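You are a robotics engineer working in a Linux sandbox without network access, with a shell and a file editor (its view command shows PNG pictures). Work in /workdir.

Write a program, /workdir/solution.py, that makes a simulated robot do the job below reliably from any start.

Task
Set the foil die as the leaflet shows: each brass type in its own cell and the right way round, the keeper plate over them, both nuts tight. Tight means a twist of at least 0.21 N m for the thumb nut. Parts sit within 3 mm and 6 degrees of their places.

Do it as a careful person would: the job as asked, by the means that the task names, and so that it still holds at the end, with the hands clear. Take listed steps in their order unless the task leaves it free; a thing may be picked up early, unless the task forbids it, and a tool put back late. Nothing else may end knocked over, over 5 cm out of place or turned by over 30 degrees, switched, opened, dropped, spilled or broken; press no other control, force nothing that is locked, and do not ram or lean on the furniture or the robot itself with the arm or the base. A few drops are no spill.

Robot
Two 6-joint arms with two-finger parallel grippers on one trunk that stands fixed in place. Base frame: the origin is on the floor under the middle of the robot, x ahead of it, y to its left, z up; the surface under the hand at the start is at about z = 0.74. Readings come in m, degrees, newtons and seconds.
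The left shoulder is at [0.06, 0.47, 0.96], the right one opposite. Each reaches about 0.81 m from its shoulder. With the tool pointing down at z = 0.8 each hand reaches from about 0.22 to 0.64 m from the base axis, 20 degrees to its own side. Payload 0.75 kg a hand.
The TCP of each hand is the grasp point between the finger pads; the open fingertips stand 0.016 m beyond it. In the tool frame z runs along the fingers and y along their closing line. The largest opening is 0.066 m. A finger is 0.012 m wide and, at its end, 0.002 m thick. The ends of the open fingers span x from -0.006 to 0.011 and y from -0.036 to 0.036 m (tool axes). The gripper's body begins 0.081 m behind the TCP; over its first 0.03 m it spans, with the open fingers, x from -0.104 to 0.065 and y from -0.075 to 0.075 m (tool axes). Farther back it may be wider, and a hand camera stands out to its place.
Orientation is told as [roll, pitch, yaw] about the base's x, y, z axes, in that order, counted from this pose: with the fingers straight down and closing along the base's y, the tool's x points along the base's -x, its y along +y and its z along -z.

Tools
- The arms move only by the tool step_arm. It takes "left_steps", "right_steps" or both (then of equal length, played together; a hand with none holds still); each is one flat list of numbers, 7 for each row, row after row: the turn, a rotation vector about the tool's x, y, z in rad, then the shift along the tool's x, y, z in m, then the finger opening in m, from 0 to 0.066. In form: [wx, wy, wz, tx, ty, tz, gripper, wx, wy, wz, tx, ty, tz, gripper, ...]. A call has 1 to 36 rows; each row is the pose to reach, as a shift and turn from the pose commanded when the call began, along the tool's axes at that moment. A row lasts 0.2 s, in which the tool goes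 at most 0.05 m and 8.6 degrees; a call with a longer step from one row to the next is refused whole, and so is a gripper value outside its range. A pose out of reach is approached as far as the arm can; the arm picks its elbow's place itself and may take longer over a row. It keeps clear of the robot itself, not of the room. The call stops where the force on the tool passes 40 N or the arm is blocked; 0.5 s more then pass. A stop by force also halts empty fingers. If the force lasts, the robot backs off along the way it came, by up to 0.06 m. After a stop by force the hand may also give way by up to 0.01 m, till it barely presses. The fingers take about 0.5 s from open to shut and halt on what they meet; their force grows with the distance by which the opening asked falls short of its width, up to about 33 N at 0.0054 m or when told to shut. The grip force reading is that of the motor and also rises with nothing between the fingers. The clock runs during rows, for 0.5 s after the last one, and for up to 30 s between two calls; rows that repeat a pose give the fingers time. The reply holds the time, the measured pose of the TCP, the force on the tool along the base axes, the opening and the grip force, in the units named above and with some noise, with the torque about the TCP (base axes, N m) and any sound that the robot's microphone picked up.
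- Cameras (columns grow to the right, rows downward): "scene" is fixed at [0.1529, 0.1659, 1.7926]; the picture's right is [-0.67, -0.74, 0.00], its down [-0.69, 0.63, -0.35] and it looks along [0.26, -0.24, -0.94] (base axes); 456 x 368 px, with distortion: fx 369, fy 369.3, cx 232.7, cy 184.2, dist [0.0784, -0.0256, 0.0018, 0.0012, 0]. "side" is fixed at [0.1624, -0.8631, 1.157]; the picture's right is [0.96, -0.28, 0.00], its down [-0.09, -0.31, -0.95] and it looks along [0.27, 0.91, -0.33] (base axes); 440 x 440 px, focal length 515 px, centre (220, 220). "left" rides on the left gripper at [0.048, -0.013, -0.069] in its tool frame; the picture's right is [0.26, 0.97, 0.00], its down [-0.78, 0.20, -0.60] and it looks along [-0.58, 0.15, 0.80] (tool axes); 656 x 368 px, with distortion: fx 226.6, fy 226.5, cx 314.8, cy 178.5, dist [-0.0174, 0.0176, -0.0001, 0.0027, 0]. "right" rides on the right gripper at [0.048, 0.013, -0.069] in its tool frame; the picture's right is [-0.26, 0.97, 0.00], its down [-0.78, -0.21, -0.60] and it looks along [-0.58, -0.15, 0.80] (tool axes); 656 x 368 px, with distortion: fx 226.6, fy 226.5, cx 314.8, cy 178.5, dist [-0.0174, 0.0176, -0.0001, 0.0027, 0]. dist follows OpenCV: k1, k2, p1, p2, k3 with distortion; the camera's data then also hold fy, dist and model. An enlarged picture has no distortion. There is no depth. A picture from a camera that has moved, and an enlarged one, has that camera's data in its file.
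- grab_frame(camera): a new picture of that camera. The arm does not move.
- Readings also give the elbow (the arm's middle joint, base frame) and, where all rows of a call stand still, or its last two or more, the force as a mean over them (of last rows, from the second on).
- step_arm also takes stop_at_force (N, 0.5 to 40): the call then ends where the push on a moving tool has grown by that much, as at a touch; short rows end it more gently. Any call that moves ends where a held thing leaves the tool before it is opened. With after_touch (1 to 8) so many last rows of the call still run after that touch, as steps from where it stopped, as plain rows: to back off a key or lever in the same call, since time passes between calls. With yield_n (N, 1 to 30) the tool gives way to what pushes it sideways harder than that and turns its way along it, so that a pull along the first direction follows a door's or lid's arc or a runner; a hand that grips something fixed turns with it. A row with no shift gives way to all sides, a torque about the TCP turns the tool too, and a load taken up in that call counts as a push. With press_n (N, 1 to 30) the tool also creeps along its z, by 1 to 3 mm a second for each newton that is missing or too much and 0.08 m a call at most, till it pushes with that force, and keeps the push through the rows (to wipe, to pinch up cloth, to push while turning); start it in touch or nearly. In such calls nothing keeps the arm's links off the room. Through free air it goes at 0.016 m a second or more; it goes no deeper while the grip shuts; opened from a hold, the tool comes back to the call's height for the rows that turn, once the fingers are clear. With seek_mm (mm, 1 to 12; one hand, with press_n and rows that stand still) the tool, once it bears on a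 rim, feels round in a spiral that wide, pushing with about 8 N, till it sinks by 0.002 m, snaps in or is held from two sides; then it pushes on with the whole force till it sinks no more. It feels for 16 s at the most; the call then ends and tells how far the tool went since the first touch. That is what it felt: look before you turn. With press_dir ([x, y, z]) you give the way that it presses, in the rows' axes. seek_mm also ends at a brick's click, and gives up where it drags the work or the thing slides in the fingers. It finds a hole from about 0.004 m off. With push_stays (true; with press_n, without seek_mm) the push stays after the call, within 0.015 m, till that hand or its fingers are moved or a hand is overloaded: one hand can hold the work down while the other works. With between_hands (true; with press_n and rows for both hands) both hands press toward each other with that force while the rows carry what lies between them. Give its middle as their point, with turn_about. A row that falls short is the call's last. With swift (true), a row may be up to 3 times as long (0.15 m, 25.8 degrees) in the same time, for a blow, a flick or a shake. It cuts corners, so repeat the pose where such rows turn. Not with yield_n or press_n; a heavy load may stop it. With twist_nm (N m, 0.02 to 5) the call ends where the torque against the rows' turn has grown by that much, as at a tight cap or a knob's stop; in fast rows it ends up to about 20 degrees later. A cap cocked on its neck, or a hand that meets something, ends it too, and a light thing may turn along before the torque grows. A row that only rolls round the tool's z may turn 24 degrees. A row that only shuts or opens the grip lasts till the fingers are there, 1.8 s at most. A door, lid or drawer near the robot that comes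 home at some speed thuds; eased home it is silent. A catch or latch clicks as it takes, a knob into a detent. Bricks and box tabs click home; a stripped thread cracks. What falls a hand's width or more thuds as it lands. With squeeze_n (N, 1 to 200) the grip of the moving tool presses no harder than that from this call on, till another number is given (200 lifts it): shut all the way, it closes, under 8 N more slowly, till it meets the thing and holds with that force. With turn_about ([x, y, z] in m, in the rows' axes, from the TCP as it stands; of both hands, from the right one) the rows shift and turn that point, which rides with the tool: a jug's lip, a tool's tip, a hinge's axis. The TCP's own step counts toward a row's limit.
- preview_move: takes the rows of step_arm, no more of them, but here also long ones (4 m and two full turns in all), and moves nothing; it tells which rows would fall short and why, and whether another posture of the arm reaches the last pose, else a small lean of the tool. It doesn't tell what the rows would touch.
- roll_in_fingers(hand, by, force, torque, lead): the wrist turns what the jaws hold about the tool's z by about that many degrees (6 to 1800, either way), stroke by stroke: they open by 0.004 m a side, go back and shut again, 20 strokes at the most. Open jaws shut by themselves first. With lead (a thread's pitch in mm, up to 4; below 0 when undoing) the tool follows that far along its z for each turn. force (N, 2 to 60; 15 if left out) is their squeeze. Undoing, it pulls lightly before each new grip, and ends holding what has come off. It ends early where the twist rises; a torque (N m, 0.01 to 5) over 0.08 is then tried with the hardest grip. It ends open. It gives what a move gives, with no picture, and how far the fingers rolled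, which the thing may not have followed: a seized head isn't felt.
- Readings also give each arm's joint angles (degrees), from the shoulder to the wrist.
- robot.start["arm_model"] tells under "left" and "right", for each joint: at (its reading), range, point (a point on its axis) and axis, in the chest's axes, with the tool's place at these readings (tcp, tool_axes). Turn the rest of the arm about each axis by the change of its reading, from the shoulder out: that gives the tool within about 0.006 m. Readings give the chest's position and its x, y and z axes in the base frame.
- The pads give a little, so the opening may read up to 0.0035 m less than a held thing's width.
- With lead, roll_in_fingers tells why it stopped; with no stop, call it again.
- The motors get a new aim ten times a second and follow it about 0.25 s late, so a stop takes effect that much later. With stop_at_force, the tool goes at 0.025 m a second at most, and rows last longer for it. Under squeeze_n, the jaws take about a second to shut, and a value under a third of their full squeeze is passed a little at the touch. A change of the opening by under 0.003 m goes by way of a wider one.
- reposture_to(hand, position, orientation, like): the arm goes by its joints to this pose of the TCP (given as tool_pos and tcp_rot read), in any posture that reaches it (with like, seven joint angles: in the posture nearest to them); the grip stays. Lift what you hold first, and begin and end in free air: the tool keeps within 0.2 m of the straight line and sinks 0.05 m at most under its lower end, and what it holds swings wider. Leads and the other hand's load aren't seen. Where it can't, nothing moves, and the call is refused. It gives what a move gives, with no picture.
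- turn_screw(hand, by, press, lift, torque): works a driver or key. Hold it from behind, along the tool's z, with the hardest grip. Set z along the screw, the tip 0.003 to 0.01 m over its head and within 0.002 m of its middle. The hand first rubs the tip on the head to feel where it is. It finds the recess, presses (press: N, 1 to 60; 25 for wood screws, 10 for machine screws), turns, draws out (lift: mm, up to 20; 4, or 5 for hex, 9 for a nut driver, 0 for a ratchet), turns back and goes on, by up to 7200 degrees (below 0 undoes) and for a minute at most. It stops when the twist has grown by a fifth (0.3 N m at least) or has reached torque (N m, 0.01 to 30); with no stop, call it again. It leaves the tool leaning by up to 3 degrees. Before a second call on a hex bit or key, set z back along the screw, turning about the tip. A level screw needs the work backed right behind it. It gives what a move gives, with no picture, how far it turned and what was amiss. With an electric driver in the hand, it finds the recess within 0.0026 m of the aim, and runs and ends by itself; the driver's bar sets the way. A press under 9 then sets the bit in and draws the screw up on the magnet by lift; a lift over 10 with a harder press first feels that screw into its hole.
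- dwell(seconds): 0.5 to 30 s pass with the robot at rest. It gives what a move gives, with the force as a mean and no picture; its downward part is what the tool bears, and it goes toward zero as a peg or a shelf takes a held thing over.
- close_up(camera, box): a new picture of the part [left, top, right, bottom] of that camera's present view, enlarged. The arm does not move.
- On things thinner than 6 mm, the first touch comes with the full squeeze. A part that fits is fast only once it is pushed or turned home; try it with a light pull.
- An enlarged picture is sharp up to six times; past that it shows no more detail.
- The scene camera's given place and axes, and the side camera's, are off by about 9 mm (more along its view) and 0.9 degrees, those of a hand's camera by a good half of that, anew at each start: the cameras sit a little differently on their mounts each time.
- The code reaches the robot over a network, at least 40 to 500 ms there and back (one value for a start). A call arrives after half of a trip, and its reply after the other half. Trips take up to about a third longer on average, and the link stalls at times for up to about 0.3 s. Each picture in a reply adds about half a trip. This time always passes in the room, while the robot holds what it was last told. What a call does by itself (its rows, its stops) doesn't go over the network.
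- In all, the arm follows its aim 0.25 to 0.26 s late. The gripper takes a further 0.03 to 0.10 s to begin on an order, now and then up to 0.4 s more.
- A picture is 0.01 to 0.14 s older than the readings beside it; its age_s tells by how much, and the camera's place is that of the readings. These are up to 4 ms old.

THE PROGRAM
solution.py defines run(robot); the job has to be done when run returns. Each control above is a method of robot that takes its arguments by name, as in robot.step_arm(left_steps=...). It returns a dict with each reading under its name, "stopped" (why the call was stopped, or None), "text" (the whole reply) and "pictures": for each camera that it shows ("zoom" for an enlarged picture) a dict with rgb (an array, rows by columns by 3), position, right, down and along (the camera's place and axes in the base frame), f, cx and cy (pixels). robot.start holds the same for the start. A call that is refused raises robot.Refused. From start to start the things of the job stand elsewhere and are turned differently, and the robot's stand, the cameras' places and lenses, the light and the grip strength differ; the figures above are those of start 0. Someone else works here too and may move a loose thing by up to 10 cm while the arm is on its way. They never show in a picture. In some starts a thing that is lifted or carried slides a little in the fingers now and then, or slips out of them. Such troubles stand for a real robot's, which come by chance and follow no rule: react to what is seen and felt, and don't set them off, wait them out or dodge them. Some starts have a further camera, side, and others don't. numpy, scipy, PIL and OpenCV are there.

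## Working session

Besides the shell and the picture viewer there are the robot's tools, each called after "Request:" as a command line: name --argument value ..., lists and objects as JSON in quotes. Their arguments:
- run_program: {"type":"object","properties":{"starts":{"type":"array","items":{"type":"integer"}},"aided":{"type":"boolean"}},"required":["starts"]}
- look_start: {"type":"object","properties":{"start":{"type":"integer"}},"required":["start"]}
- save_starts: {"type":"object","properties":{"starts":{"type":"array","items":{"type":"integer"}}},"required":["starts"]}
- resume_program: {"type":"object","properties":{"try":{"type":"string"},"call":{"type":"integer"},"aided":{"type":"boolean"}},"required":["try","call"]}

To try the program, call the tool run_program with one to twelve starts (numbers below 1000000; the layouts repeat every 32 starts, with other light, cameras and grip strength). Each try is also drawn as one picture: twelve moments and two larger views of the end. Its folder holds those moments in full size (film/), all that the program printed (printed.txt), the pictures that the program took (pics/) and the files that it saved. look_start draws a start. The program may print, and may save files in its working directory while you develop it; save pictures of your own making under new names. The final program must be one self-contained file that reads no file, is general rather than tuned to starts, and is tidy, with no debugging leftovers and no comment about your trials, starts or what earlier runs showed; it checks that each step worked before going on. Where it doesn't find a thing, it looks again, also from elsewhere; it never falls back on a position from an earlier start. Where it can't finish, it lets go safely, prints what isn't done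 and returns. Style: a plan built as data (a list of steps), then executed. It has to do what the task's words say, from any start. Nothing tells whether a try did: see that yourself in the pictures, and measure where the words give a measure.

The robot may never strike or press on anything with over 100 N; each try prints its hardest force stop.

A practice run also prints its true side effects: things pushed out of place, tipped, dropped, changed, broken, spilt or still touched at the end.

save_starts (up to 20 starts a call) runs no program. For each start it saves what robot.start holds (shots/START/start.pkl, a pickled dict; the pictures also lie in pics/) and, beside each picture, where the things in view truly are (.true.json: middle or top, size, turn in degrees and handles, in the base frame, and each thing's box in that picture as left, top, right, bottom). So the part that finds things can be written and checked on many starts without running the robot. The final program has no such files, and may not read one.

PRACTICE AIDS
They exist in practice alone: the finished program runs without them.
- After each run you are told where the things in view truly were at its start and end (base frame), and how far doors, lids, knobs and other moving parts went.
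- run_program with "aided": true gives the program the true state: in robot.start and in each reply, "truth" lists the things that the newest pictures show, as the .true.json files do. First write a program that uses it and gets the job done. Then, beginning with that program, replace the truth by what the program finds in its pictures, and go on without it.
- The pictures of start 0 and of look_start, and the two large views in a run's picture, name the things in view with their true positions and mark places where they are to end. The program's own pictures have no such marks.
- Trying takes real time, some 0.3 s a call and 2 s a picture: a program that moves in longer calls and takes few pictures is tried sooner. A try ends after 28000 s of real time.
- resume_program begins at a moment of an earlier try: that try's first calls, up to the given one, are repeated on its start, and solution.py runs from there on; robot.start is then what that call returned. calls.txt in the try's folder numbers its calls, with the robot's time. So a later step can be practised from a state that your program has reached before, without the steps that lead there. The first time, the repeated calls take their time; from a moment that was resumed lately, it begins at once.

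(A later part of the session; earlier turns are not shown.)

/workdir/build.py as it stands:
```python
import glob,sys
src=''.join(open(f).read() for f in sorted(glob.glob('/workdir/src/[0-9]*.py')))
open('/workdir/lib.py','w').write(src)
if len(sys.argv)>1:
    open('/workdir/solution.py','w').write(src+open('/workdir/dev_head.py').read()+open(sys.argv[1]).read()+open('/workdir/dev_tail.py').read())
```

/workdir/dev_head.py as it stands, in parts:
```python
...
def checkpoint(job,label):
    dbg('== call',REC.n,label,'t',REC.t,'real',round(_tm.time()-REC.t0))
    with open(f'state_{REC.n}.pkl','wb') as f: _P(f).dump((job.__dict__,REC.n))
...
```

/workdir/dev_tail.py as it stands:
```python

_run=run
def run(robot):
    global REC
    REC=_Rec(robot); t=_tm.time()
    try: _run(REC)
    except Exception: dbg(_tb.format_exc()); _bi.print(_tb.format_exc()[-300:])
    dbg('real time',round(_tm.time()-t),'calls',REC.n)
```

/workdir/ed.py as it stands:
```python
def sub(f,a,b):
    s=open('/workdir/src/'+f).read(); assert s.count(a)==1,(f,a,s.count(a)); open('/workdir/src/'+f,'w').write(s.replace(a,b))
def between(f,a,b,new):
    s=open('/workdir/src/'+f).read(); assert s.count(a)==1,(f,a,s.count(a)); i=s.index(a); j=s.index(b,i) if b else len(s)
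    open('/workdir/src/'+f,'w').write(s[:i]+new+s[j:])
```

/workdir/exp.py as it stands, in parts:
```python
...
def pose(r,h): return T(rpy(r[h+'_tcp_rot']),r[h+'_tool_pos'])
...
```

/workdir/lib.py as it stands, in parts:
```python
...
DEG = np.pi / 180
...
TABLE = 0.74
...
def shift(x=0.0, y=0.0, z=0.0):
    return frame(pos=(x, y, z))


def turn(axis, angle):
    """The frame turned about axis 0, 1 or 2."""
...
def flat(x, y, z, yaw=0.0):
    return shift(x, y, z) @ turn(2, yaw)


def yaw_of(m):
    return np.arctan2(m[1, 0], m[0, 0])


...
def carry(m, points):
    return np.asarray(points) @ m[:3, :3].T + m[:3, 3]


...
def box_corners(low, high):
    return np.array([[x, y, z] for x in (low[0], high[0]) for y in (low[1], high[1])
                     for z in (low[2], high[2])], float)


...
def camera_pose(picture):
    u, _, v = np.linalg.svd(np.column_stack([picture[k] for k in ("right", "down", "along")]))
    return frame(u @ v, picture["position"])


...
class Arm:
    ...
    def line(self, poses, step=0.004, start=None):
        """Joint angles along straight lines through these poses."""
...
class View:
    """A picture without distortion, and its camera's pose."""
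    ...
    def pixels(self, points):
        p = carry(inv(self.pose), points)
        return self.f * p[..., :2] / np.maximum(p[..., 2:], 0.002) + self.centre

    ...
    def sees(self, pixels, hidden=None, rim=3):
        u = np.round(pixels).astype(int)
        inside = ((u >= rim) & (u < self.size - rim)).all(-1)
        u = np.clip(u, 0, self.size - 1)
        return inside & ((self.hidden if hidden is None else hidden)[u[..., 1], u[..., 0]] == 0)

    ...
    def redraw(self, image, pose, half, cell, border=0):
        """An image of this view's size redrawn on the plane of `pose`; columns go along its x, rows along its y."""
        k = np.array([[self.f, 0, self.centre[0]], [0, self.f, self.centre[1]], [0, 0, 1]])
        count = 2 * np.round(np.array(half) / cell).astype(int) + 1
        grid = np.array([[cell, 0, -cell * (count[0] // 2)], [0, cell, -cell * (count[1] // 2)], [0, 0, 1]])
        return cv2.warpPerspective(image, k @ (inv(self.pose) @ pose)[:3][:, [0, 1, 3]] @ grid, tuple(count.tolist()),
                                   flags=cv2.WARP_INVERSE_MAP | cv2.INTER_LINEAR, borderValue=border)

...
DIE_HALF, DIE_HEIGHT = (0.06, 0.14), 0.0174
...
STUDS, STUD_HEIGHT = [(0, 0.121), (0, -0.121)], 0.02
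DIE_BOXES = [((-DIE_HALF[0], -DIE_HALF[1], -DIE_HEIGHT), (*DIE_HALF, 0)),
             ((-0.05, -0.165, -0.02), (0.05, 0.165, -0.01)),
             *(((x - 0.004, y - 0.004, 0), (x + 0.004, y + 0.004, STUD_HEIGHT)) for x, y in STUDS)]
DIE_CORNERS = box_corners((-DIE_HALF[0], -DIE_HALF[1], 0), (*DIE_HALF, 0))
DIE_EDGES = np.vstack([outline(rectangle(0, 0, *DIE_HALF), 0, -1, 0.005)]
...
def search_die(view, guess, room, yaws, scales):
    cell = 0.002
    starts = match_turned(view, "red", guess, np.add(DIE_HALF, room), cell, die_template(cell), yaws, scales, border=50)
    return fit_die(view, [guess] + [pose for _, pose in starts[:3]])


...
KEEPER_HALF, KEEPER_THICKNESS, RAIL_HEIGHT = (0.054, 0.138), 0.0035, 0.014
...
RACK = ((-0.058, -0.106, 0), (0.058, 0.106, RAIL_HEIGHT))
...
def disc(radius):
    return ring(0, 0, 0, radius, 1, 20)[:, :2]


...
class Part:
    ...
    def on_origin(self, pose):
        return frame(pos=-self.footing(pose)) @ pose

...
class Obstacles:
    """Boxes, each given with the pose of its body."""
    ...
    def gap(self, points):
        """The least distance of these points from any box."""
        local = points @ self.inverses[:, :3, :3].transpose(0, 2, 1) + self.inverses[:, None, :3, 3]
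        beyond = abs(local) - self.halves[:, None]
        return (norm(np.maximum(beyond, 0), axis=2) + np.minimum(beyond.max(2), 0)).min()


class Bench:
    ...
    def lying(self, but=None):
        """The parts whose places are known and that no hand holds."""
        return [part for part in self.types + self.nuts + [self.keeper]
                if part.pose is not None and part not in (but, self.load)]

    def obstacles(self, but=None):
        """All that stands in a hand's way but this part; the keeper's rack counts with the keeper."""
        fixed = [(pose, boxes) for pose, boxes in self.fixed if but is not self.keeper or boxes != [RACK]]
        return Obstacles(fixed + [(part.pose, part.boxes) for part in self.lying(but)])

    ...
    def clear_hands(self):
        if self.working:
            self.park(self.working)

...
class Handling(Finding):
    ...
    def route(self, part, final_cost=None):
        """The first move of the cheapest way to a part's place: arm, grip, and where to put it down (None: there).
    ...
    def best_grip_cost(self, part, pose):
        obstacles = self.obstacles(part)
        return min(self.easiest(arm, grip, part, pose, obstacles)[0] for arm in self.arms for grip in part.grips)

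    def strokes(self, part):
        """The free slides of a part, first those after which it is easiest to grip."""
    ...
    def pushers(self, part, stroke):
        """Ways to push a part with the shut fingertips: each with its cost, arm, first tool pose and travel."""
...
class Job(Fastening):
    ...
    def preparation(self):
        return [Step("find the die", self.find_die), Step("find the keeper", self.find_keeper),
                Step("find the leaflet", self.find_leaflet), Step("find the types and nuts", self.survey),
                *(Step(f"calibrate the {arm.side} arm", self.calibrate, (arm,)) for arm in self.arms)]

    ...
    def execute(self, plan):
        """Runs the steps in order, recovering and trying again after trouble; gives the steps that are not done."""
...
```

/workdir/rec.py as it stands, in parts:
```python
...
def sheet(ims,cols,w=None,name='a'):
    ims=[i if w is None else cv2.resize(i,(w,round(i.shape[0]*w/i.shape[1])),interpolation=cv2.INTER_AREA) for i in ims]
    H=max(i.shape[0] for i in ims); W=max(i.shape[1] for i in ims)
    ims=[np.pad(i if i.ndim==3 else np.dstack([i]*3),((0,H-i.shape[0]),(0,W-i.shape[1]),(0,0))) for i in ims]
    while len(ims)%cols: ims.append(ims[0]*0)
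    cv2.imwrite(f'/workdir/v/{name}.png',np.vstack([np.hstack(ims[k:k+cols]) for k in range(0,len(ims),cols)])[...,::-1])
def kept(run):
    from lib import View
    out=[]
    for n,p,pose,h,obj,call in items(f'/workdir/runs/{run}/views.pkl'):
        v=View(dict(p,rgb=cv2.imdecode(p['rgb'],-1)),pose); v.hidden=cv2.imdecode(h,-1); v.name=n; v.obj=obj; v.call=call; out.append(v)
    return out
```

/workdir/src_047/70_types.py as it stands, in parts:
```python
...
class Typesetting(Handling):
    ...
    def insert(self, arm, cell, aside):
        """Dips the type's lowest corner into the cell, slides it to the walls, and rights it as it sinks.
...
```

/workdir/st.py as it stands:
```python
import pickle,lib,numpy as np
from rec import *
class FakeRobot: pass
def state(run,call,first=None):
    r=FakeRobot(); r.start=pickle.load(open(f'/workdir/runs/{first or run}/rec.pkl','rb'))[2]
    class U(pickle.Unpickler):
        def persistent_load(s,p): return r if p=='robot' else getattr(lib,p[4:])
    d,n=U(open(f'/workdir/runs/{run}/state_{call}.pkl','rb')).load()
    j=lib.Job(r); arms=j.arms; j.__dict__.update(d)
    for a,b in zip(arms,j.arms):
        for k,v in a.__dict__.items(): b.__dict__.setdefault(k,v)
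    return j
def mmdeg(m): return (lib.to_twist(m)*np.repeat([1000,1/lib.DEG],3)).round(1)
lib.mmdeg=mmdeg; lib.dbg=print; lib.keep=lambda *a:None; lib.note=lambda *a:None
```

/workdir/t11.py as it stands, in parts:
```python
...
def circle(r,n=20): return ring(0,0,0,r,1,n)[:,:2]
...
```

```bash
cd /workdir && cat > m13.py <<'E'
import json,glob,cv2,numpy as np,lib
from lib import *
lib.dbg=print
run='runs/049_start135'
files=sorted(glob.glob(run+'/pics/*_zoom.png'),key=lambda f:int(f.split('/')[-1].split('_')[0]))
out=[]
for f in files[:60]:
    j=json.load(open(f[:-3]+'json')); j['rgb']=cv2.imread(f)[...,::-1].copy()
    if j['position'][2]>1.5: continue
    v=View(j,camera_pose(j))
    fit=search_die(v,flat(.475,-.1,TABLE+DIE_HEIGHT),.07,np.arange(-12,13,3)*DEG,(.92,1,1.08))
    if fit.share>.7 and fit.count>150:
        eye=(inv(fit.pose)@v.pose)[:3,3]
        print(f,round(fit.share,2),fit.count,eye.round(3),round(v.f))
        out.append((v,fit.pose,eye))
import pickle; pickle.dump([(dict(rgb=v.rgb,f=v.f,cx=v.centre[0],cy=v.centre[1]),v.pose,p) for v,p,e in out],open('/tmp/dieviews.pkl','wb'))
E
python3 m13.py
```

```text
runs/049_start135/pics/033_zoom.png 0.91 415 [-0.069  0.176  0.176] 446
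runs/049_start135/pics/035_zoom.png 0.84 289 [-0.061  0.107  0.135] 229
runs/049_start135/pics/038_zoom.png 0.81 400 [-0.139  0.079  0.218] 358
runs/049_start135/pics/040_zoom.png 0.75 391 [-0.071  0.004  0.184] 229
runs/049_start135/pics/043_zoom.png 0.91 474 [0.012 0.106 0.257] 321
runs/049_start135/pics/045_zoom.png 0.86 418 [-0.162 -0.003  0.217] 348
runs/049_start135/pics/050_zoom.png 0.78 391 [-0.081  0.081  0.243] 488
runs/049_start135/pics/052_zoom.png 0.85 446 [-0.013  0.101  0.257] 458
runs/049_start135/pics/055_zoom.png 0.86 449 [0.086 0.148 0.21 ] 479
runs/049_start135/pics/057_zoom.png 0.87 454 [0.012 0.121 0.234] 329
runs/049_start135/pics/065_zoom.png 0.86 419 [-0.05  -0.169  0.217] 392
runs/049_start135/pics/068_zoom.png 0.77 404 [-0.159 -0.058  0.193] 265
runs/049_start135/pics/071_zoom.png 0.81 427 [-0.04  -0.195  0.197] 269
runs/049_start135/pics/077_zoom.png 0.8 417 [ 0.132 -0.122  0.219] 430
runs/049_start135/pics/079_zoom.png 0.88 421 [-0.052 -0.028  0.258] 373
runs/049_start135/pics/083_zoom.png 0.83 306 [ 0.045 -0.047  0.191] 362
runs/049_start135/pics/086_zoom.png 0.8 326 [-0.025  0.082  0.237] 446
runs/049_start135/pics/088_zoom.png 0.77 387 [-0.003 -0.004  0.178] 240
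runs/049_start135/pics/091_zoom.png 0.8 290 [-0.171 -0.018  0.186] 498
```

```bash
cd /workdir && cat > m14.py <<'E'
import pickle,cv2,numpy as np,lib
from lib import *
V=[(View(p,c),d) for p,c,d in pickle.load(open('/tmp/dieviews.pkl','rb'))]
rows=[]
for sel,yy in (((0,4,7,8),.155),((10,12,13,15),-.155)):
  for z in (-.0134,):
    row=[]
    for k in sel:
        v,d=V[k]; cell=.00025
        im=v.redraw(v.rgb,d@shift(0,yy,z),(.07,.025),cell)
        im=np.ascontiguousarray(im)
        for x in np.arange(-.06,.061,.01): 
            u=int(round((x+.07)/cell)); cv2.line(im,(u,0),(u,12),(255,0,0),1)
        for y in np.arange(-.02,.021,.005):
            u=int(round((y+.025)/cell)); cv2.line(im,(0,u),(12,u),(255,0,0),1)
        row.append(im)
    rows.append(np.vstack(row))
cv2.imwrite('/tmp/a.png',np.hstack(rows)[...,::-1])
E
python3 m14.py
```

```text
(no output)
```

View /tmp/a.png

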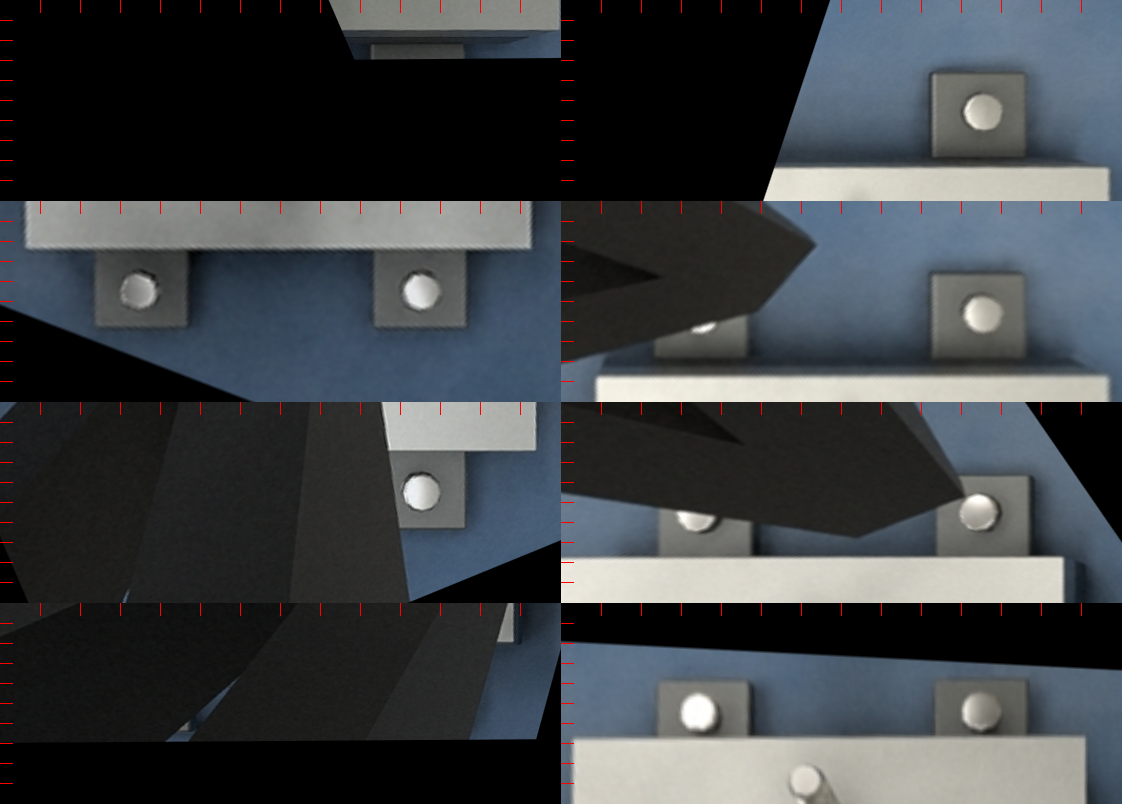

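```bash
cd /workdir && ls runs/048_start132 | grep state | sort -t_ -k2 -n | tr '\n' ' '; grep '^==' runs/048_start132/log.txt | tail -12; cat rec.py; cat ov.py | head -30
```

```text
state_0.pkl state_4.pkl state_6.pkl state_7.pkl state_24.pkl state_46.pkl state_71.pkl state_91.pkl state_122.pkl state_139.pkl state_155.pkl state_174.pkl state_207.pkl state_240.pkl state_262.pkl state_308.pkl state_327.pkl state_335.pkl state_370.pkl state_400.pkl state_418.pkl state_450.pkl state_456.pkl state_503.pkl state_522.pkl state_546.pkl state_568.pkl state_763.pkl state_956.pkl state_962.pkl == call 370 ('set the o in cell 11', 0) t 914.7 real 837
== call 400 ('set the N in cell 12', 0) t 998.4 real 888
== call 418 ('set the diamond in cell 13', 0) t 1044.0 real 921
== call 450 ('check the types', 0) t 1133.0 real 992
== call 456 ('lay the keeper', 0) t 1152.2 real 1008
== call 503 ('lay the keeper', 1) t 1297.8 real 1114
== call 522 ('start the left nut', 0) t 1338.1 real 1149
== call 546 ('start the right nut', 0) t 1414.0 real 1212
== call 568 ('tighten the left nut', 0) t 1489.3 real 1268
== call 763 ('tighten the right nut', 0) t 1908.7 real 1807
== call 956 ('check the types under the keeper', 0) t 2327.6 real 2320
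== call 962 ('clear the hands', 0) t 2346.9 real 2336
import pickle,cv2,numpy as np
np.set_printoptions(precision=2,suppress=True,linewidth=220)
def items(path):
    f=open(path,'rb'); out=[]
    while True:
        try: out.append(pickle.load(f))
        except EOFError: return out
def rec(run): return items(f'/workdir/runs/{run}/rec.pkl')
def sheet(ims,cols,w=None,name='a'):
    ims=[i if w is None else cv2.resize(i,(w,round(i.shape[0]*w/i.shape[1])),interpolation=cv2.INTER_AREA) for i in ims]
    H=max(i.shape[0] for i in ims); W=max(i.shape[1] for i in ims)
    ims=[np.pad(i if i.ndim==3 else np.dstack([i]*3),((0,H-i.shape[0]),(0,W-i.shape[1]),(0,0))) for i in ims]
    while len(ims)%cols: ims.append(ims[0]*0)
    cv2.imwrite(f'/workdir/v/{name}.png',np.vstack([np.hstack(ims[k:k+cols]) for k in range(0,len(ims),cols)])[...,::-1])
def kept(run):
    from lib import View
    out=[]
    for n,p,pose,h,obj,call in items(f'/workdir/runs/{run}/views.pkl'):
        v=View(dict(p,rgb=cv2.imdecode(p['rgb'],-1)),pose); v.hidden=cv2.imdecode(h,-1); v.name=n; v.obj=obj; v.call=call; out.append(v)
    return out
# ov.py run name a b [step] [cols] [width]: kept views with overlay
import sys
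from lib import *
from rec import *
run,names,a,b=sys.argv[1:5]; st=int(sys.argv[5]) if len(sys.argv)>5 else 1; cols=int(sys.argv[6]) if len(sys.argv)>6 else 3; w=int(sys.argv[7]) if len(sys.argv)>7 else 420
ims=[]
for v in [v for v in kept(run) if any(v.name.startswith(n) for n in names.split(',')) and int(a)<=v.call<=int(b)][::st]:
    im=(255*(v.rgb/255.)**.8).astype(np.uint8).copy()
    if v.obj is not None:
        if 'nut' in v.name: P=NUT_EDGES[:,:3]
        elif 'keeper' in v.name: P=keeper_model(v,v.obj)[0][0][:,:3]
        else: P=np.vstack([outline(rectangle(0,0,*box[1][:2]),z,1,.003)[:,:3] for box in (FOOT,BODY) for z in (box[0][2],box[1][2])])
        for u in v.pixels(carry(v.obj,P)): cv2.circle(im,tuple(np.round(u).astype(int).tolist()),2,(255,0,0),-1)
    im=cv2.resize(im,(w,round(im.shape[0]*w/im.shape[1])),interpolation=cv2.INTER_AREA)
    cv2.putText(im,f'{run[-3:]} {v.name} {v.call}',(4,16),0,.5,(255,60,60),1); ims.append(im)
sheet(ims,cols)
```

```bash
cd /workdir && cat > m15.py <<'E'
import glob,lib
from lib import *
from st import *
ims=[]
for run in sorted(glob.glob('runs/048_start*')):
    run=run[5:]
    n=max(int(f.split('_')[-1][:-4]) for f in glob.glob(f'runs/{run}/state_*.pkl'))
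    j=state(run,n); rack=j.fixed[-1][0]
    best=None
    for v in kept(run):
        if v.call<n-20: continue
        s=v.sees(v.pixels(carry(rack,box_corners(*RACK)))).mean()
        if best is None or s>best[0]: best=s,v
    s,v=best
    print(run,v.name,v.call,s,rack[:2,3],yaw_of(rack)/DEG)
    im=np.ascontiguousarray(v.redraw(v.rgb,rack@shift(z=RAIL_HEIGHT),(.08,.14),.0007))
    for u in carry(np.eye(4),box_corners(*RACK)): cv2.circle(im,(int((u[0]+.08)/.0007),int((u[1]+.14)/.0007)),2,(255,0,0),-1)
    ims.append(im)
sheet(ims,5)
E
python3 m15.py
```

```text
048_start122 check 1034 0.75 [ 0.63 -0.08] -0.1497903852786541
048_start123 check 944 1.0 [ 0.62 -0.07] 8.093494126647231
048_start124 check 906 0.5 [ 0.64 -0.03] 8.92449342118407
048_start125 check 898 0.75 [ 0.63 -0.07] 1.5242006904256067
048_start126 check 918 0.25 [0.63 0.04] -6.265025736372386
048_start127 check 970 0.5 [ 0.62 -0.09] -6.5192274243446215
048_start128 check 971 0.25 [ 0.64 -0.02] 4.455049062762303
048_start129 check 907 0.625 [ 0.61 -0.05] -0.39643534565088884
048_start132 check 962 0.5 [ 0.61 -0.03] -6.351747125168635
048_start133 check 864 0.625 [ 0.65 -0.03] 9.195136500724454
```

View /workdir/v/a.png

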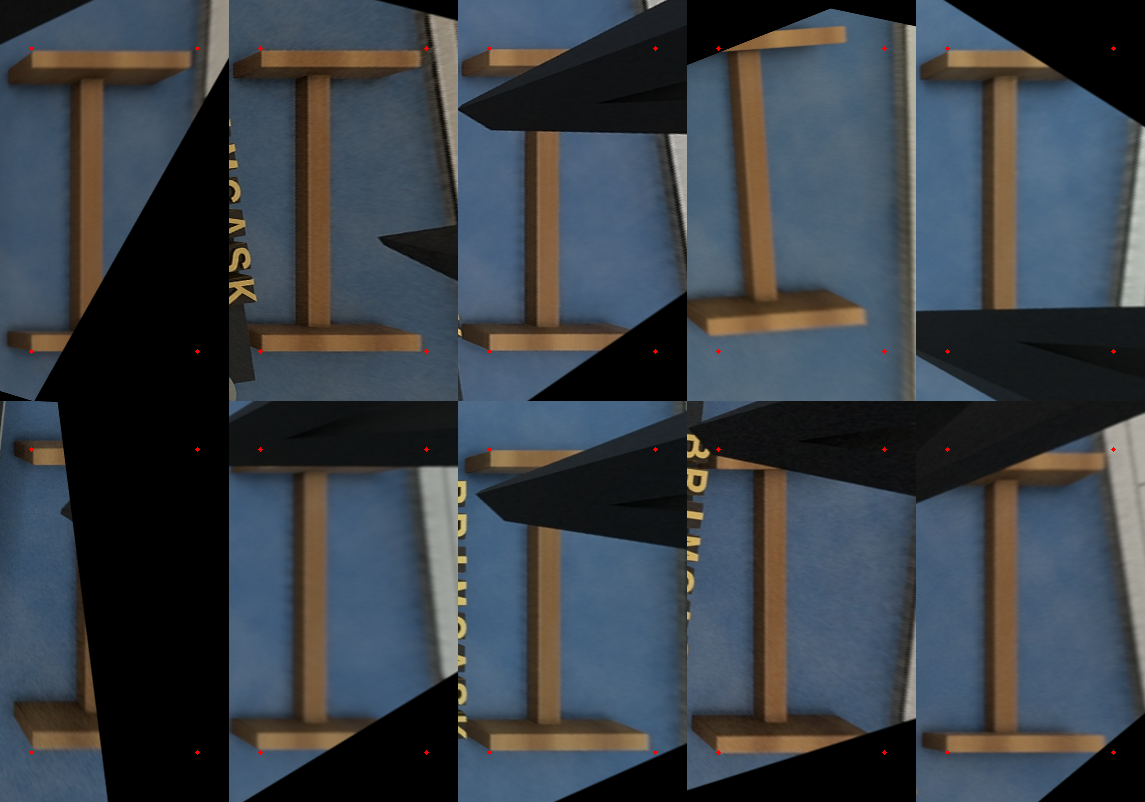

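```bash
cd /workdir && grep -v '^  #\|^spot' runs/048_start125/log.txt | sed -n '/lay the keeper/,/start the left/p' | cut -c1-200; ls runs/049_start140/film; ls runs | tail -40 | tr '\n' ' '
```

```text
== call 377 ('lay the keeper', 0) t 885.6 real 842
inspect keeper [0.45 0.68 0.79] [142.9   1.7  -4.5   0.1   0.1  -3.5]
KEEPER right lean 42 0.74575923653664
refind keeper 1.62 [-0.1  0.1  0.1 -0.1  0.3 -0.1]
at grip [ 0.2  0.4 -0.4  0.1  0.   0.1]
gripped 0.0314 33.0
slid [-2.3  1.3 -0.   0.1  0.1  0. ] [142.8   1.8  -4.4  -0.    0.4   0. ] [14.5, 14.3, -7.4]
trial lift 0.562 15.66213640286296
hold keeper 0 84 0.56 [-0.2 -0.3  0.3  0.1  0.1  0.2] 0.0314
  holes [-0.27 -0.82 -3.39] [ 1.21 -1.07  7.58]
  holes [ -0.22   0.01 -12.11] [  0.02   0.01 -11.74]
release 0.003 [ 0.9  0.7  5.4 -0.1 -0.3 -0.1]
inspect keeper [0.83 0.95 0.96] [1.2 0.5 0.6 0.1 0.4 0.1]
== call 407 ('start the left nut', 0) t 972.8 real 898
00_0s.png
01_45s.png
02_105s.png
03_210s.png
04_344s.png
05_542s.png
06_787s.png
07_976s.png
08_1207s.png
09_1575s.png
10_1939s.png
11_2365s.png
038_start110 038_start111 038_start112 038_start113 039_start112 040_start112 041_start112 042_start112 043_start112 044_start114 044_start115 044_start116 044_start117 044_start118 044_start119 044_start120 044_start121 045_start116 046_start119 047_start114 048_start122 048_start123 048_start124 048_start125 048_start126 048_start127 048_start128 048_start129 048_start132 048_start133 049_start134 049_start135 049_start136 049_start137 049_start138 049_start139 049_start140 049_start141 049_start142 049_start143 
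```

```bash
cd /workdir && cat > m16.py <<'E'
import glob,lib
from lib import *
from st import *
run='048_start125'
for n in (7,24,71,377,407):
    j=state(run,n); print(n,j.die[:3,3]*1000,yaw_of(j.die)/DEG,'keeper',j.keeper.pose[:3,3]*1000,yaw_of(j.keeper.pose)/DEG,'rack',j.fixed[-1][0][:3,3]*1000)
fs=sorted(glob.glob(f'runs/{run}/film/*.png')); print(fs)
sheet([cv2.imread(f)[...,::-1] for f in (fs[0],fs[1],fs[6],fs[7],fs[8],fs[-1])],3)
E
python3 m16.py; grep -v '^  #\|^spot' runs/048_start125/log.txt | grep -i keeper | head
```

```text
== call 4 ('find the keeper', 0) t 4.3 real 5
find keeper 100 0.31 [615.3 -82.7 763.4   0.5   0.6  -2.5]
find keeper 111 0.34 [615.4 -82.2 764.6  -1.2   0.8  -2.4]
find keeper 110 0.34 [615.4 -82.3 764.1  -0.9   0.8  -2.4]
find keeper 263 0.82 [628.2 -68.5 758.4  -1.3   2.1   1.5]
== call 377 ('lay the keeper', 0) t 885.6 real 842
inspect keeper [0.45 0.68 0.79] [142.9   1.7  -4.5   0.1   0.1  -3.5]
KEEPER right lean 42 0.74575923653664
refind keeper 1.62 [-0.1  0.1  0.1 -0.1  0.3 -0.1]
hold keeper 0 84 0.56 [-0.2 -0.3  0.3  0.1  0.1  0.2] 0.0314Traceback (most recent call last):
  File "/workdir/m16.py", line 6, in <module>
    j=state(run,n); print(n,j.die[:3,3]*1000,yaw_of(j.die)/DEG,'keeper',j.keeper.pose[:3,3]*1000,yaw_of(j.keeper.pose)/DEG,'rack',j.fixed[-1][0][:3,3]*1000)
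  File "/workdir/st.py", line 8, in state
    d,n=U(open(f'/workdir/runs/{run}/state_{call}.pkl','rb')).load()
          ~~~~^^^^^^^^^^^^^^^^^^^^^^^^^^^^^^^^^^^^^^^^^^^^^^
FileNotFoundError: [Errno 2] No such file or directory: '/workdir/runs/048_start125/state_7.pkl'
```

View /workdir/v/a.png

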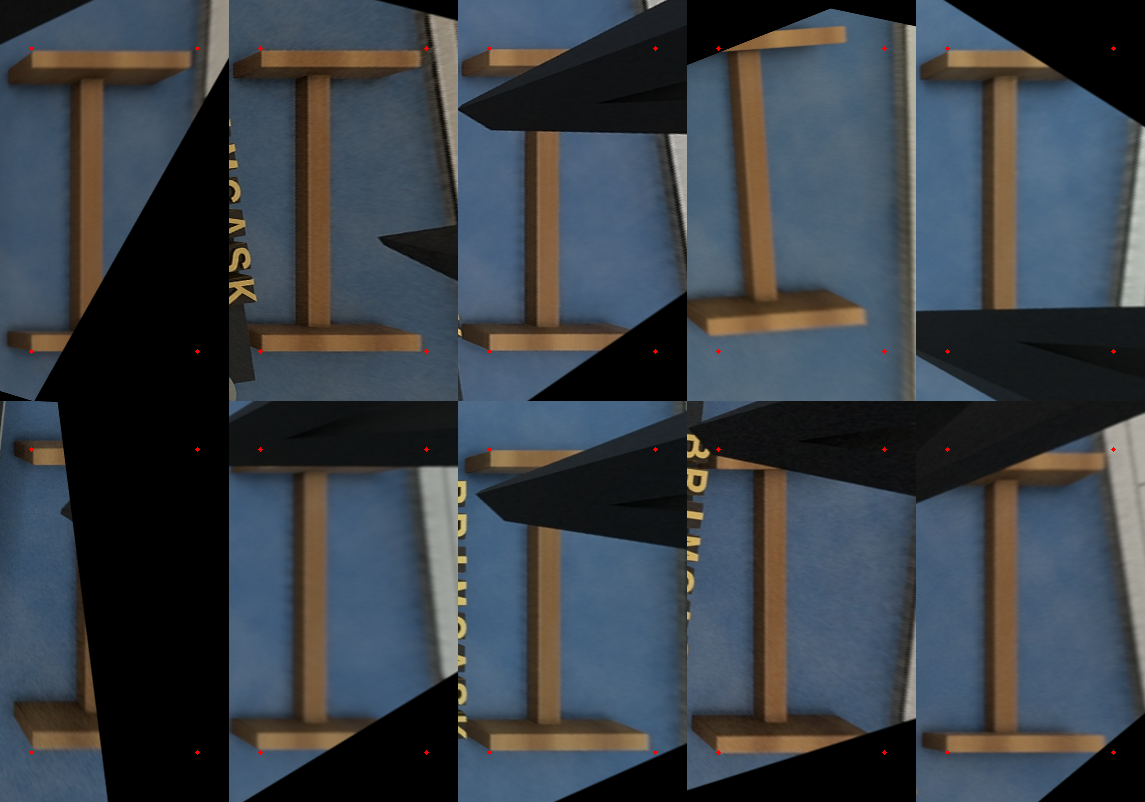

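```bash
cd /workdir && nproc && free -g | head -2 && cp -r src src_049 && cp final_solution.py final_049.py && cat ed.py && sed -n '/def best_grip_cost/,/def bring/p' src/60_bench.py
```

```text
2
               total        used        free      shared  buff/cache   available
Mem:               3           0           3           0           0           3
def sub(f,a,b):
    s=open('/workdir/src/'+f).read(); assert s.count(a)==1,(f,a,s.count(a)); open('/workdir/src/'+f,'w').write(s.replace(a,b))
def between(f,a,b,new):
    s=open('/workdir/src/'+f).read(); assert s.count(a)==1,(f,a,s.count(a)); i=s.index(a); j=s.index(b,i) if b else len(s)
    open('/workdir/src/'+f,'w').write(s[:i]+new+s[j:])
```

```bash
cd /workdir && grep -n "def best_grip_cost" src/*.py && sed -n '/def best_grip_cost/,/def bring/p' src/70_types.py; grep -n "RACK\|DIE_BOXES" src/*.py; python3 - <<'E'
import sys; sys.path.insert(0,'/workdir')
import glob
from st import *
for run in sorted(glob.glob('/workdir/runs/048_start*')):
    print(run[-12:],[l.split()[2]+l.split("'")[1][-9:] for l in open(run+'/log.txt') if l.startswith('== call') and ('cell 3' in l or 'cell 12' in l or 'start the' in l or 'cell 6' in l)])
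E
```

```text
src/70_types.py:163:    def best_grip_cost(self, part, pose):
    def best_grip_cost(self, part, pose):
        obstacles = self.obstacles(part)
        return min(self.easiest(arm, grip, part, pose, obstacles)[0] for arm in self.arms for grip in part.grips)

    def strokes(self, part):
        """The free slides of a part, first those after which it is easiest to grip."""
        obstacles, points, strokes = self.obstacles(part), carry(part.pose, part.points) + 0.003 * UP, []
        for heading, length in itertools.product(np.arange(0, 360, 15) * DEG, (0.03, 0.06)):
            stroke = length * turn(2, heading)[:3, 0]
            gaps = [obstacles.gap(points + stage) for stage in np.linspace(0, stroke, 7)]
            if min(gaps) > min(gaps[0], 0.001) - 0.001:
                goal = frame(pos=stroke) @ part.pose
                strokes.append((min(3, self.best_grip_cost(part, goal)) + 5 * length + abs(goal[0, 3] - 0.35), stroke))
        return [stroke for _, stroke in sorted(strokes, key=lambda option: option[0])]

    def pushers(self, part, stroke):
        """Ways to push a part with the shut fingertips: each with its cost, arm, first tool pose and travel."""
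        obstacles, itself = self.obstacles(part), Obstacles([(part.pose, part.boxes)])
        foot, way = part.footing(part.pose), stroke / norm(stroke)
        rear = foot + 0.006 * UP + ((carry(part.pose, part.points) - foot) @ way).min() * way
        slants = [(0, 0), *itertools.product(range(0, 360, 45), (18, 34))]
        for (heading, lean), roll, back in itertools.product(slants, range(0, 360, 30), (0.005, 0.009, 0.014, 0.02)):
            tool = frame(pos=rear - back * way) @ leaning(heading * DEG, lean * DEG, roll * DEG) @ inv(TIP)
            hand = carry(tool, hand_points(0))
            stages = [HOVER * UP, 0.015 * UP, *np.linspace(0, stroke + back * way, 5)]
            gap = min(itself.gap(hand), *(obstacles.gap(hand + stage) for stage in stages))
            if gap < 0.0005 or not all(self.off_platform(frame(pos=stage) @ tool) for stage in stages):
                continue
            cost = 10 * back + lean / 100 + self.failures(tool) - 1000 * min(gap, 0.003)
            for arm in self.arms:
                if all(arm.joints(frame(pos=stage) @ tool) is not None for stage in stages):
                    yield cost + arm.stretch(tool), arm, tool, stages[-1]

    def nudge(self, part):
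        """Pushes a part out into the open."""
        for stroke in self.strokes(part):
            options = list(self.pushers(part, stroke))
            if options:
                break
        else:
            raise Trouble(f"the fingers find no room by the {part.name}")
        _, arm, tool, push = min(options, key=lambda option: option[0])
        dbg('NUDGE', part.name, _, arm.side, push * 1000, tool[:3, 2])
        arm.opening = 0
        self.travel(arm, arm.joints(shift(z=HOVER) @ tool))
        arm.glide(shift(z=0.02) @ tool, tool)
        if not alike(arm.tool() @ TIP, tool @ TIP, 0.008, np.pi):
            raise Trouble(f"the fingers do not get down beside the {part.name}")
        arm.glide(frame(pos=push) @ tool, step=0.003, free=False)
        arm.glide(frame(pos=0.9 * push) @ tool, frame(pos=0.9 * push + HOVER * UP) @ tool, step=0.006, hold=2)
        part.pose = frame(pos=0.9 * stroke) @ part.pose
        self.inspect(part)

    def make_room(self, part):
        """Frees a part that no grip reaches: takes away a loose neighbour, or else pushes the part itself."""
        def distance(other):
            return norm((other.pose - part.pose)[:2, 3])

        for other in sorted(self.lying(part), key=distance):
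            if (other is not self.keeper and not other.done and distance(other) < 0.06
                    and np.isfinite(self.best_grip_cost(other, other.pose))):
                return self.bring(other)
        self.nudge(part)

    def bring(self, part, final_cost=None):
src/40_die.py:8:DIE_BOXES = [((-DIE_HALF[0], -DIE_HALF[1], -DIE_HEIGHT), (*DIE_HALF, 0)),
src/47_keeper_nut.py:8:RACK = ((-0.058, -0.106, 0), (0.058, 0.106, RAIL_HEIGHT))
src/60_bench.py:47:        fixed = [(pose, boxes) for pose, boxes in self.fixed if but is not self.keeper or boxes != [RACK]]
src/60_bench.py:186:                self.fixed += [(self.die, DIE_BOXES), (self.board, [BOARD]), (rack, [RACK])]
048_start122 ['85in cell 6', '229in cell 3', '424n cell 12', '506 left nut', '530right nut']
048_start123 ['89in cell 6', '226in cell 3', '347n cell 12', '432 left nut', '456right nut']
048_start124 ['88in cell 6', '187in cell 3', '333n cell 12', '453 left nut', '476right nut']
048_start125 ['96in cell 6', '235in cell 3', '322n cell 12', '407 left nut', '430right nut']
048_start126 ['120in cell 6', '187in cell 3', '283n cell 12', '303n cell 12', '460 left nut', '489right nut']
048_start127 ['87in cell 6', '108in cell 6', '239in cell 3', '357n cell 12', '457 left nut', '490right nut']
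048_start128 ['158in cell 6', '291in cell 3', '409n cell 12', '527 left nut', '552right nut']
048_start129 ['85in cell 6', '105in cell 6', '250in cell 3', '358n cell 12', '475 left nut', '496right nut']
048_start132 ['91in cell 6', '207in cell 3', '400n cell 12', '522 left nut', '546right nut']
048_start133 ['92in cell 6', '189in cell 3', '286n cell 12', '423 left nut', '442right nut']
```

```bash
cd /workdir && python3 - <<'E'
from ed import *
between('40_die.py','DIE_BOXES = [','DIE_CORNERS','''DIE_BOXES = [((-DIE_HALF[0], -DIE_HALF[1], -DIE_HEIGHT), (*DIE_HALF, 0)),
             *(((x - 0.012, -0.162, -0.02), (x + 0.012, 0.162, -0.0105)) for x in (-0.035, 0.035)),
             *(((x - 0.004, y - 0.004, 0), (x + 0.004, y + 0.004, STUD_HEIGHT)) for x, y in STUDS)]
''')
sub('47_keeper_nut.py','RACK = ((-0.058, -0.106, 0), (0.058, 0.106, RAIL_HEIGHT))','''RACK = [((-0.009, -0.1, 0), (0.009, 0.1, 0.008)),
        *(((-0.057, y - 0.007, 0), (0.057, y + 0.007, RAIL_HEIGHT)) for y in (-0.099, 0.099))]''')
sub('60_bench.py','boxes != [RACK]]','boxes != RACK]')
sub('60_bench.py','(rack, [RACK])]','(rack, RACK)]')
E
python3 build.py
cat > mc.py <<'E'
"""mc.py seed count out: dropped parts near fixed things; is there a plan?"""
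import sys,glob,time,pickle,lib
from lib import *
from st import *
lib.dbg=lambda *a:None
def cases():
    out=[]
    for run in sorted(glob.glob('/workdir/runs/048_start*')):
        for l in open(run+'/log.txt'):
            if l.startswith('== call') and l.split("', ")[1].startswith('0'):
                n=int(l.split()[2]); t=l.split("'")[1]
                if 'cell 3' in t: out.append((run[-12:],n,2))
                if 'cell 12' in t: out.append((run[-12:],n,11))
                if 'start the right' in t: out.append((run[-12:],n,-1))
    return out
def load(run,n,k):
    j=state(run,n); j.fixed[1]=(j.die,DIE_BOXES); j.fixed[3]=(j.fixed[3][0],RACK)
    return j,(j.nuts[1] if k<0 else j.types[k])
def dense(part):
    if isinstance(part,Nut): return np.vstack([np.column_stack([disc(r),np.full(20,z)]) for r,z in ((.0088,0),(.004,0),(.014,.0075),(.014,.013),(.014,.02),(.007,.02))])
    return np.array([p for lo,hi in part.boxes for p in itertools.product(*(np.linspace(a,b,int((b-a)/.004)+2) for a,b in zip(lo,hi)))])
def sample(j,part,rng):
    ob=j.obstacles(part); P=dense(part)
    walls=Obstacles(j.fixed[1:]+[(o.pose,o.boxes) for o in j.lying(part) if o.done or o is j.keeper])
    rests=[np.eye(4),turn(0,90*DEG),turn(0,90*DEG),turn(1,103*DEG),turn(0,np.pi)] if isinstance(part,Type) else [np.eye(4),turn(1,90*DEG),turn(1,np.pi)]
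    while True:
        r=rng.integers(len(rests)); att=turn(2,rng.uniform(0,7))@part.on_origin(rests[r])
        xy=carry(j.die,(rng.uniform(-.1,.2),rng.uniform(-.2,.2),0))[:2]
        d=carry(inv(j.die),(*xy,0)); k=carry(inv(j.keeper.pose),(*xy,0))
        if (abs(k[:2])<KEEPER_HALF).all(): z,where=j.keeper.pose[2,3],'keeper'
        elif (abs(d[:2])<DIE_HALF).all(): z,where=j.die[2,3],'die'
        else: z,where=TABLE,'mat'
        pose=shift(*xy,z+.0003)@att
        if ob.gap(carry(pose,P))<0: continue
        if where=='mat' and walls.gap(carry(pose,P))>.015: continue
        return pose,where,r
def judge(j,part):
    if np.isfinite(j.best_grip_cost(part,part.pose)):
        try: j.route(part); return 'grip'
        except Trouble: return 'noroute'
    for o in j.lying(part):
        if o is not j.keeper and not o.done and norm((o.pose-part.pose)[:2,3])<.06 and np.isfinite(j.best_grip_cost(o,o.pose)): return 'neighbour'
    for s in j.strokes(part):
        if any(True for _ in j.pushers(part,s)): return 'push'
    return 'none'
if __name__=='__main__':
    rng=np.random.default_rng(int(sys.argv[1])); C=cases(); res=[]
    for i in range(int(sys.argv[2])):
        c=C[rng.integers(len(C))]; j,part=load(*c)
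        part.pose,where,r=sample(j,part,rng); t=time.time(); out=judge(j,part)
        print(c,where,r,(inv(j.die)@part.pose)[:2,3]*1000,out,round(time.time()-t,1),flush=True)
        res.append((c,part.pose,where,r,out)); pickle.dump(res,open(sys.argv[3],'wb'))
E
export OMP_NUM_THREADS=1 OPENBLAS_NUM_THREADS=1; (timeout 500 python3 mc.py 1 200 /tmp/mc1.pkl > /tmp/mc1.txt 2>&1 &) ; timeout 500 python3 mc.py 2 200 /tmp/mc2.pkl > /tmp/mc2.txt 2>&1; cat /tmp/mc1.txt /tmp/mc2.txt | awk '{print $4,$(NF-1)}' | sort | uniq -c; grep -h 'none\|noroute\|Error' /tmp/mc?.txt | head -60
```

```text
      8 die grip
      1 die push
     17 keeper grip
      2 keeper none
      2 keeper push
     25 mat grip
      5 mat push
('048_start127', 239, 2) keeper 3 [171.81  51.46] none 79.4
('048_start129', 250, 2) keeper 3 [163.68 103.37] none 177.4
```

```bash
cd /workdir && cat whole.py && cat > e22.py <<'E'
def run(robot):
    job=Job(robot)
    print(job.execute(job.preparation()))
    job.clear_hands()
    checkpoint(job,'prepared')
E
python3 build.py e22.py
```

```text
(no output)
```

Request:
run_program --starts '[135]' --aided true

```text
start 135: the program ran to its end; ended at 160 s after 75 calls; force stops 0; side effects: none; picture: runs/050_start135/film.png
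truly, at the start (base frame, m): letter b type middle [0.551, -0.323, 0.754], turned 99.0 degrees; letter r type middle [0.492, 0.108, 0.754], turned -111.0 degrees; letter i type middle [0.688, 0.252, 0.754], turned -173.0 degrees; letter m type middle [0.316, -0.348, 0.754], turned 40.0 degrees; letter c type middle [0.391, 0.092, 0.754], turned -52.0 degrees; letter a type middle [0.473, -0.38, 0.754], turned -82.0 degrees; letter s type middle [0.575, 0.294, 0.754], turned 74.0 degrees; letter k type middle [0.441, -0.339, 0.754], turned -73.0 degrees; diamond type middle [0.349, 0.204, 0.754], turned -90.0 degrees; letter n type middle [0.617, -0.3, 0.754], turned -135.0 degrees; letter o type middle [0.559, 0.174, 0.754], turned -62.0 degrees; figure eight type middle [0.616, -0.371, 0.754], turned -63.0 degrees; diamond type middle [0.581, 0.101, 0.754], turned -139.0 degrees; keeper plate middle [0.642, -0.09, 0.761], turned -89.0 degrees; thumb nut middle [0.694, 0.136, 0.75], turned -119.0 degrees; thumb nut middle [0.668, -0.336, 0.75], turned -34.0 degrees
truly, at the end (base frame, m): letter b type middle [0.551, -0.323, 0.754], turned 99.0 degrees; letter r type middle [0.492, 0.108, 0.754], turned -111.0 degrees; letter i type middle [0.688, 0.252, 0.754], turned -173.0 degrees; letter m type middle [0.316, -0.348, 0.754], turned 40.0 degrees; letter c type middle [0.391, 0.092, 0.754], turned -52.0 degrees; letter a type middle [0.473, -0.38, 0.754], turned -82.0 degrees; letter s type middle [0.575, 0.294, 0.754], turned 74.0 degrees; letter k type middle [0.441, -0.339, 0.754], turned -73.0 degrees; diamond type middle [0.349, 0.204, 0.754], turned -90.0 degrees; letter n type middle [0.617, -0.3, 0.754], turned -135.0 degrees; letter o type middle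 [0.559, 0.174, 0.754], turned -62.0 degrees; figure eight type middle [0.616, -0.371, 0.754], turned -63.0 degrees; diamond type middle [0.581, 0.101, 0.754], turned -139.0 degrees; keeper plate middle [0.642, -0.09, 0.761], turned -89.0 degrees; thumb nut middle [0.694, 0.136, 0.75], turned -119.0 degrees; thumb nut middle [0.668, -0.336, 0.75], turned -34.0 degrees
[]
```

```bash
cd /workdir && ls runs/050_start135 && diff -r src src_049 | head -40; sed -n 228,268p runs/049_start135/calls.txt | cut -c1-120 | tr '\n' ';'; cat whole.py; sed -n '/def execute/,$p' src/90_plan.py
```

```text
calls.txt
film
film.png
log.txt
notes.pkl
pics
printed.txt
rec.pkl
solution.py
state_0.pkl
state_26.pkl
state_4.pkl
state_49.pkl
state_6.pkl
state_7.pkl
state_75.pkl
views.pkl
diff -r src/40_die.py src_049/40_die.py
9c9
<              *(((x - 0.012, -0.162, -0.02), (x + 0.012, 0.162, -0.0105)) for x in (-0.035, 0.035)),
---
>              ((-0.05, -0.165, -0.02), (0.05, 0.165, -0.01)),
diff -r src/47_keeper_nut.py src_049/47_keeper_nut.py
8,9c8
< RACK = [((-0.009, -0.1, 0), (0.009, 0.1, 0.008)),
<         *(((-0.057, y - 0.007, 0), (0.057, y + 0.007, RAIL_HEIGHT)) for y in (-0.099, 0.099))]
---
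> RACK = ((-0.058, -0.106, 0), (0.058, 0.106, RAIL_HEIGHT))
diff -r src/60_bench.py src_049/60_bench.py
47c47
<         fixed = [(pose, boxes) for pose, boxes in self.fixed if but is not self.keeper or boxes != RACK]
---
>         fixed = [(pose, boxes) for pose, boxes in self.fixed if but is not self.keeper or boxes != [RACK]]
186c186
<                 self.fixed += [(self.die, DIE_BOXES), (self.board, [BOARD]), (rack, RACK)]
---
>                 self.fixed += [(self.die, DIE_BOXES), (self.board, [BOARD]), (rack, [RACK])]
228 574.2 s step_arm;229 575.1 s reposture_to;230 577.5 s step_arm;231 578.5 s reposture_to;232 584.8 s step_arm;233 585.0 s close_up;234 585.3 s close_up;235 585.8 s close_up;236 586.2 s close_up;237 586.6 s close_up;238 587.0 s close_up;239 587.3 s close_up;240 587.7 s close_up;241 588.0 s close_up;242 588.5 s close_up;243 588.8 s close_up;244 589.3 s close_up;245 597.7 s step_arm;246 600.4 s step_arm;247 600.6 s close_up;248 606.1 s step_arm;249 606.3 s close_up;250 611.7 s step_arm;251 611.9 s close_up;252 619.0 s step_arm;253 619.2 s close_up;254 627.3 s step_arm;255 629.0 s step_arm;256 629.2 s close_up;257 637.2 s step_arm;258 638.5 s step_arm;259 638.7 s close_up;260 645.1 s step_arm;261 645.3 s close_up;262 651.8 s step_arm;263 652.0 s close_up;264 660.1 s step_arm;265 662.6 s step_arm;266 662.8 s close_up;267 671.4 s step_arm;268 671.6 s close_up;
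    def execute(self, plan):
        """Runs the steps in order, recovering and trying again after trouble; gives the steps that are not done."""
        for number, step in enumerate(plan):
            for attempt in range(ATTEMPTS):
                checkpoint(self, (step.title, attempt))
                try:
                    if attempt:
                        self.recover()
                    step.action(*step.arguments)
                    break
                except Exception as trouble:
                    dbg('TROUBLE', step.title, trouble if isinstance(trouble, (Trouble, self.robot.Refused)) else 'BUG ' + _tb.format_exc())
                    print(f"{step.title}: {trouble}")
            else:
                self.withdraw()
                return plan[number:]
        return []


def run(robot):
    job = Job(robot)
    left = job.execute(job.preparation())
    if left:
        print(f"Nothing is set: could not {left[0].title}.")
        return
    left = job.execute(job.work())
    print("Not done: " + "; ".join(step.title for step in left) if left else "The die is set.")
```

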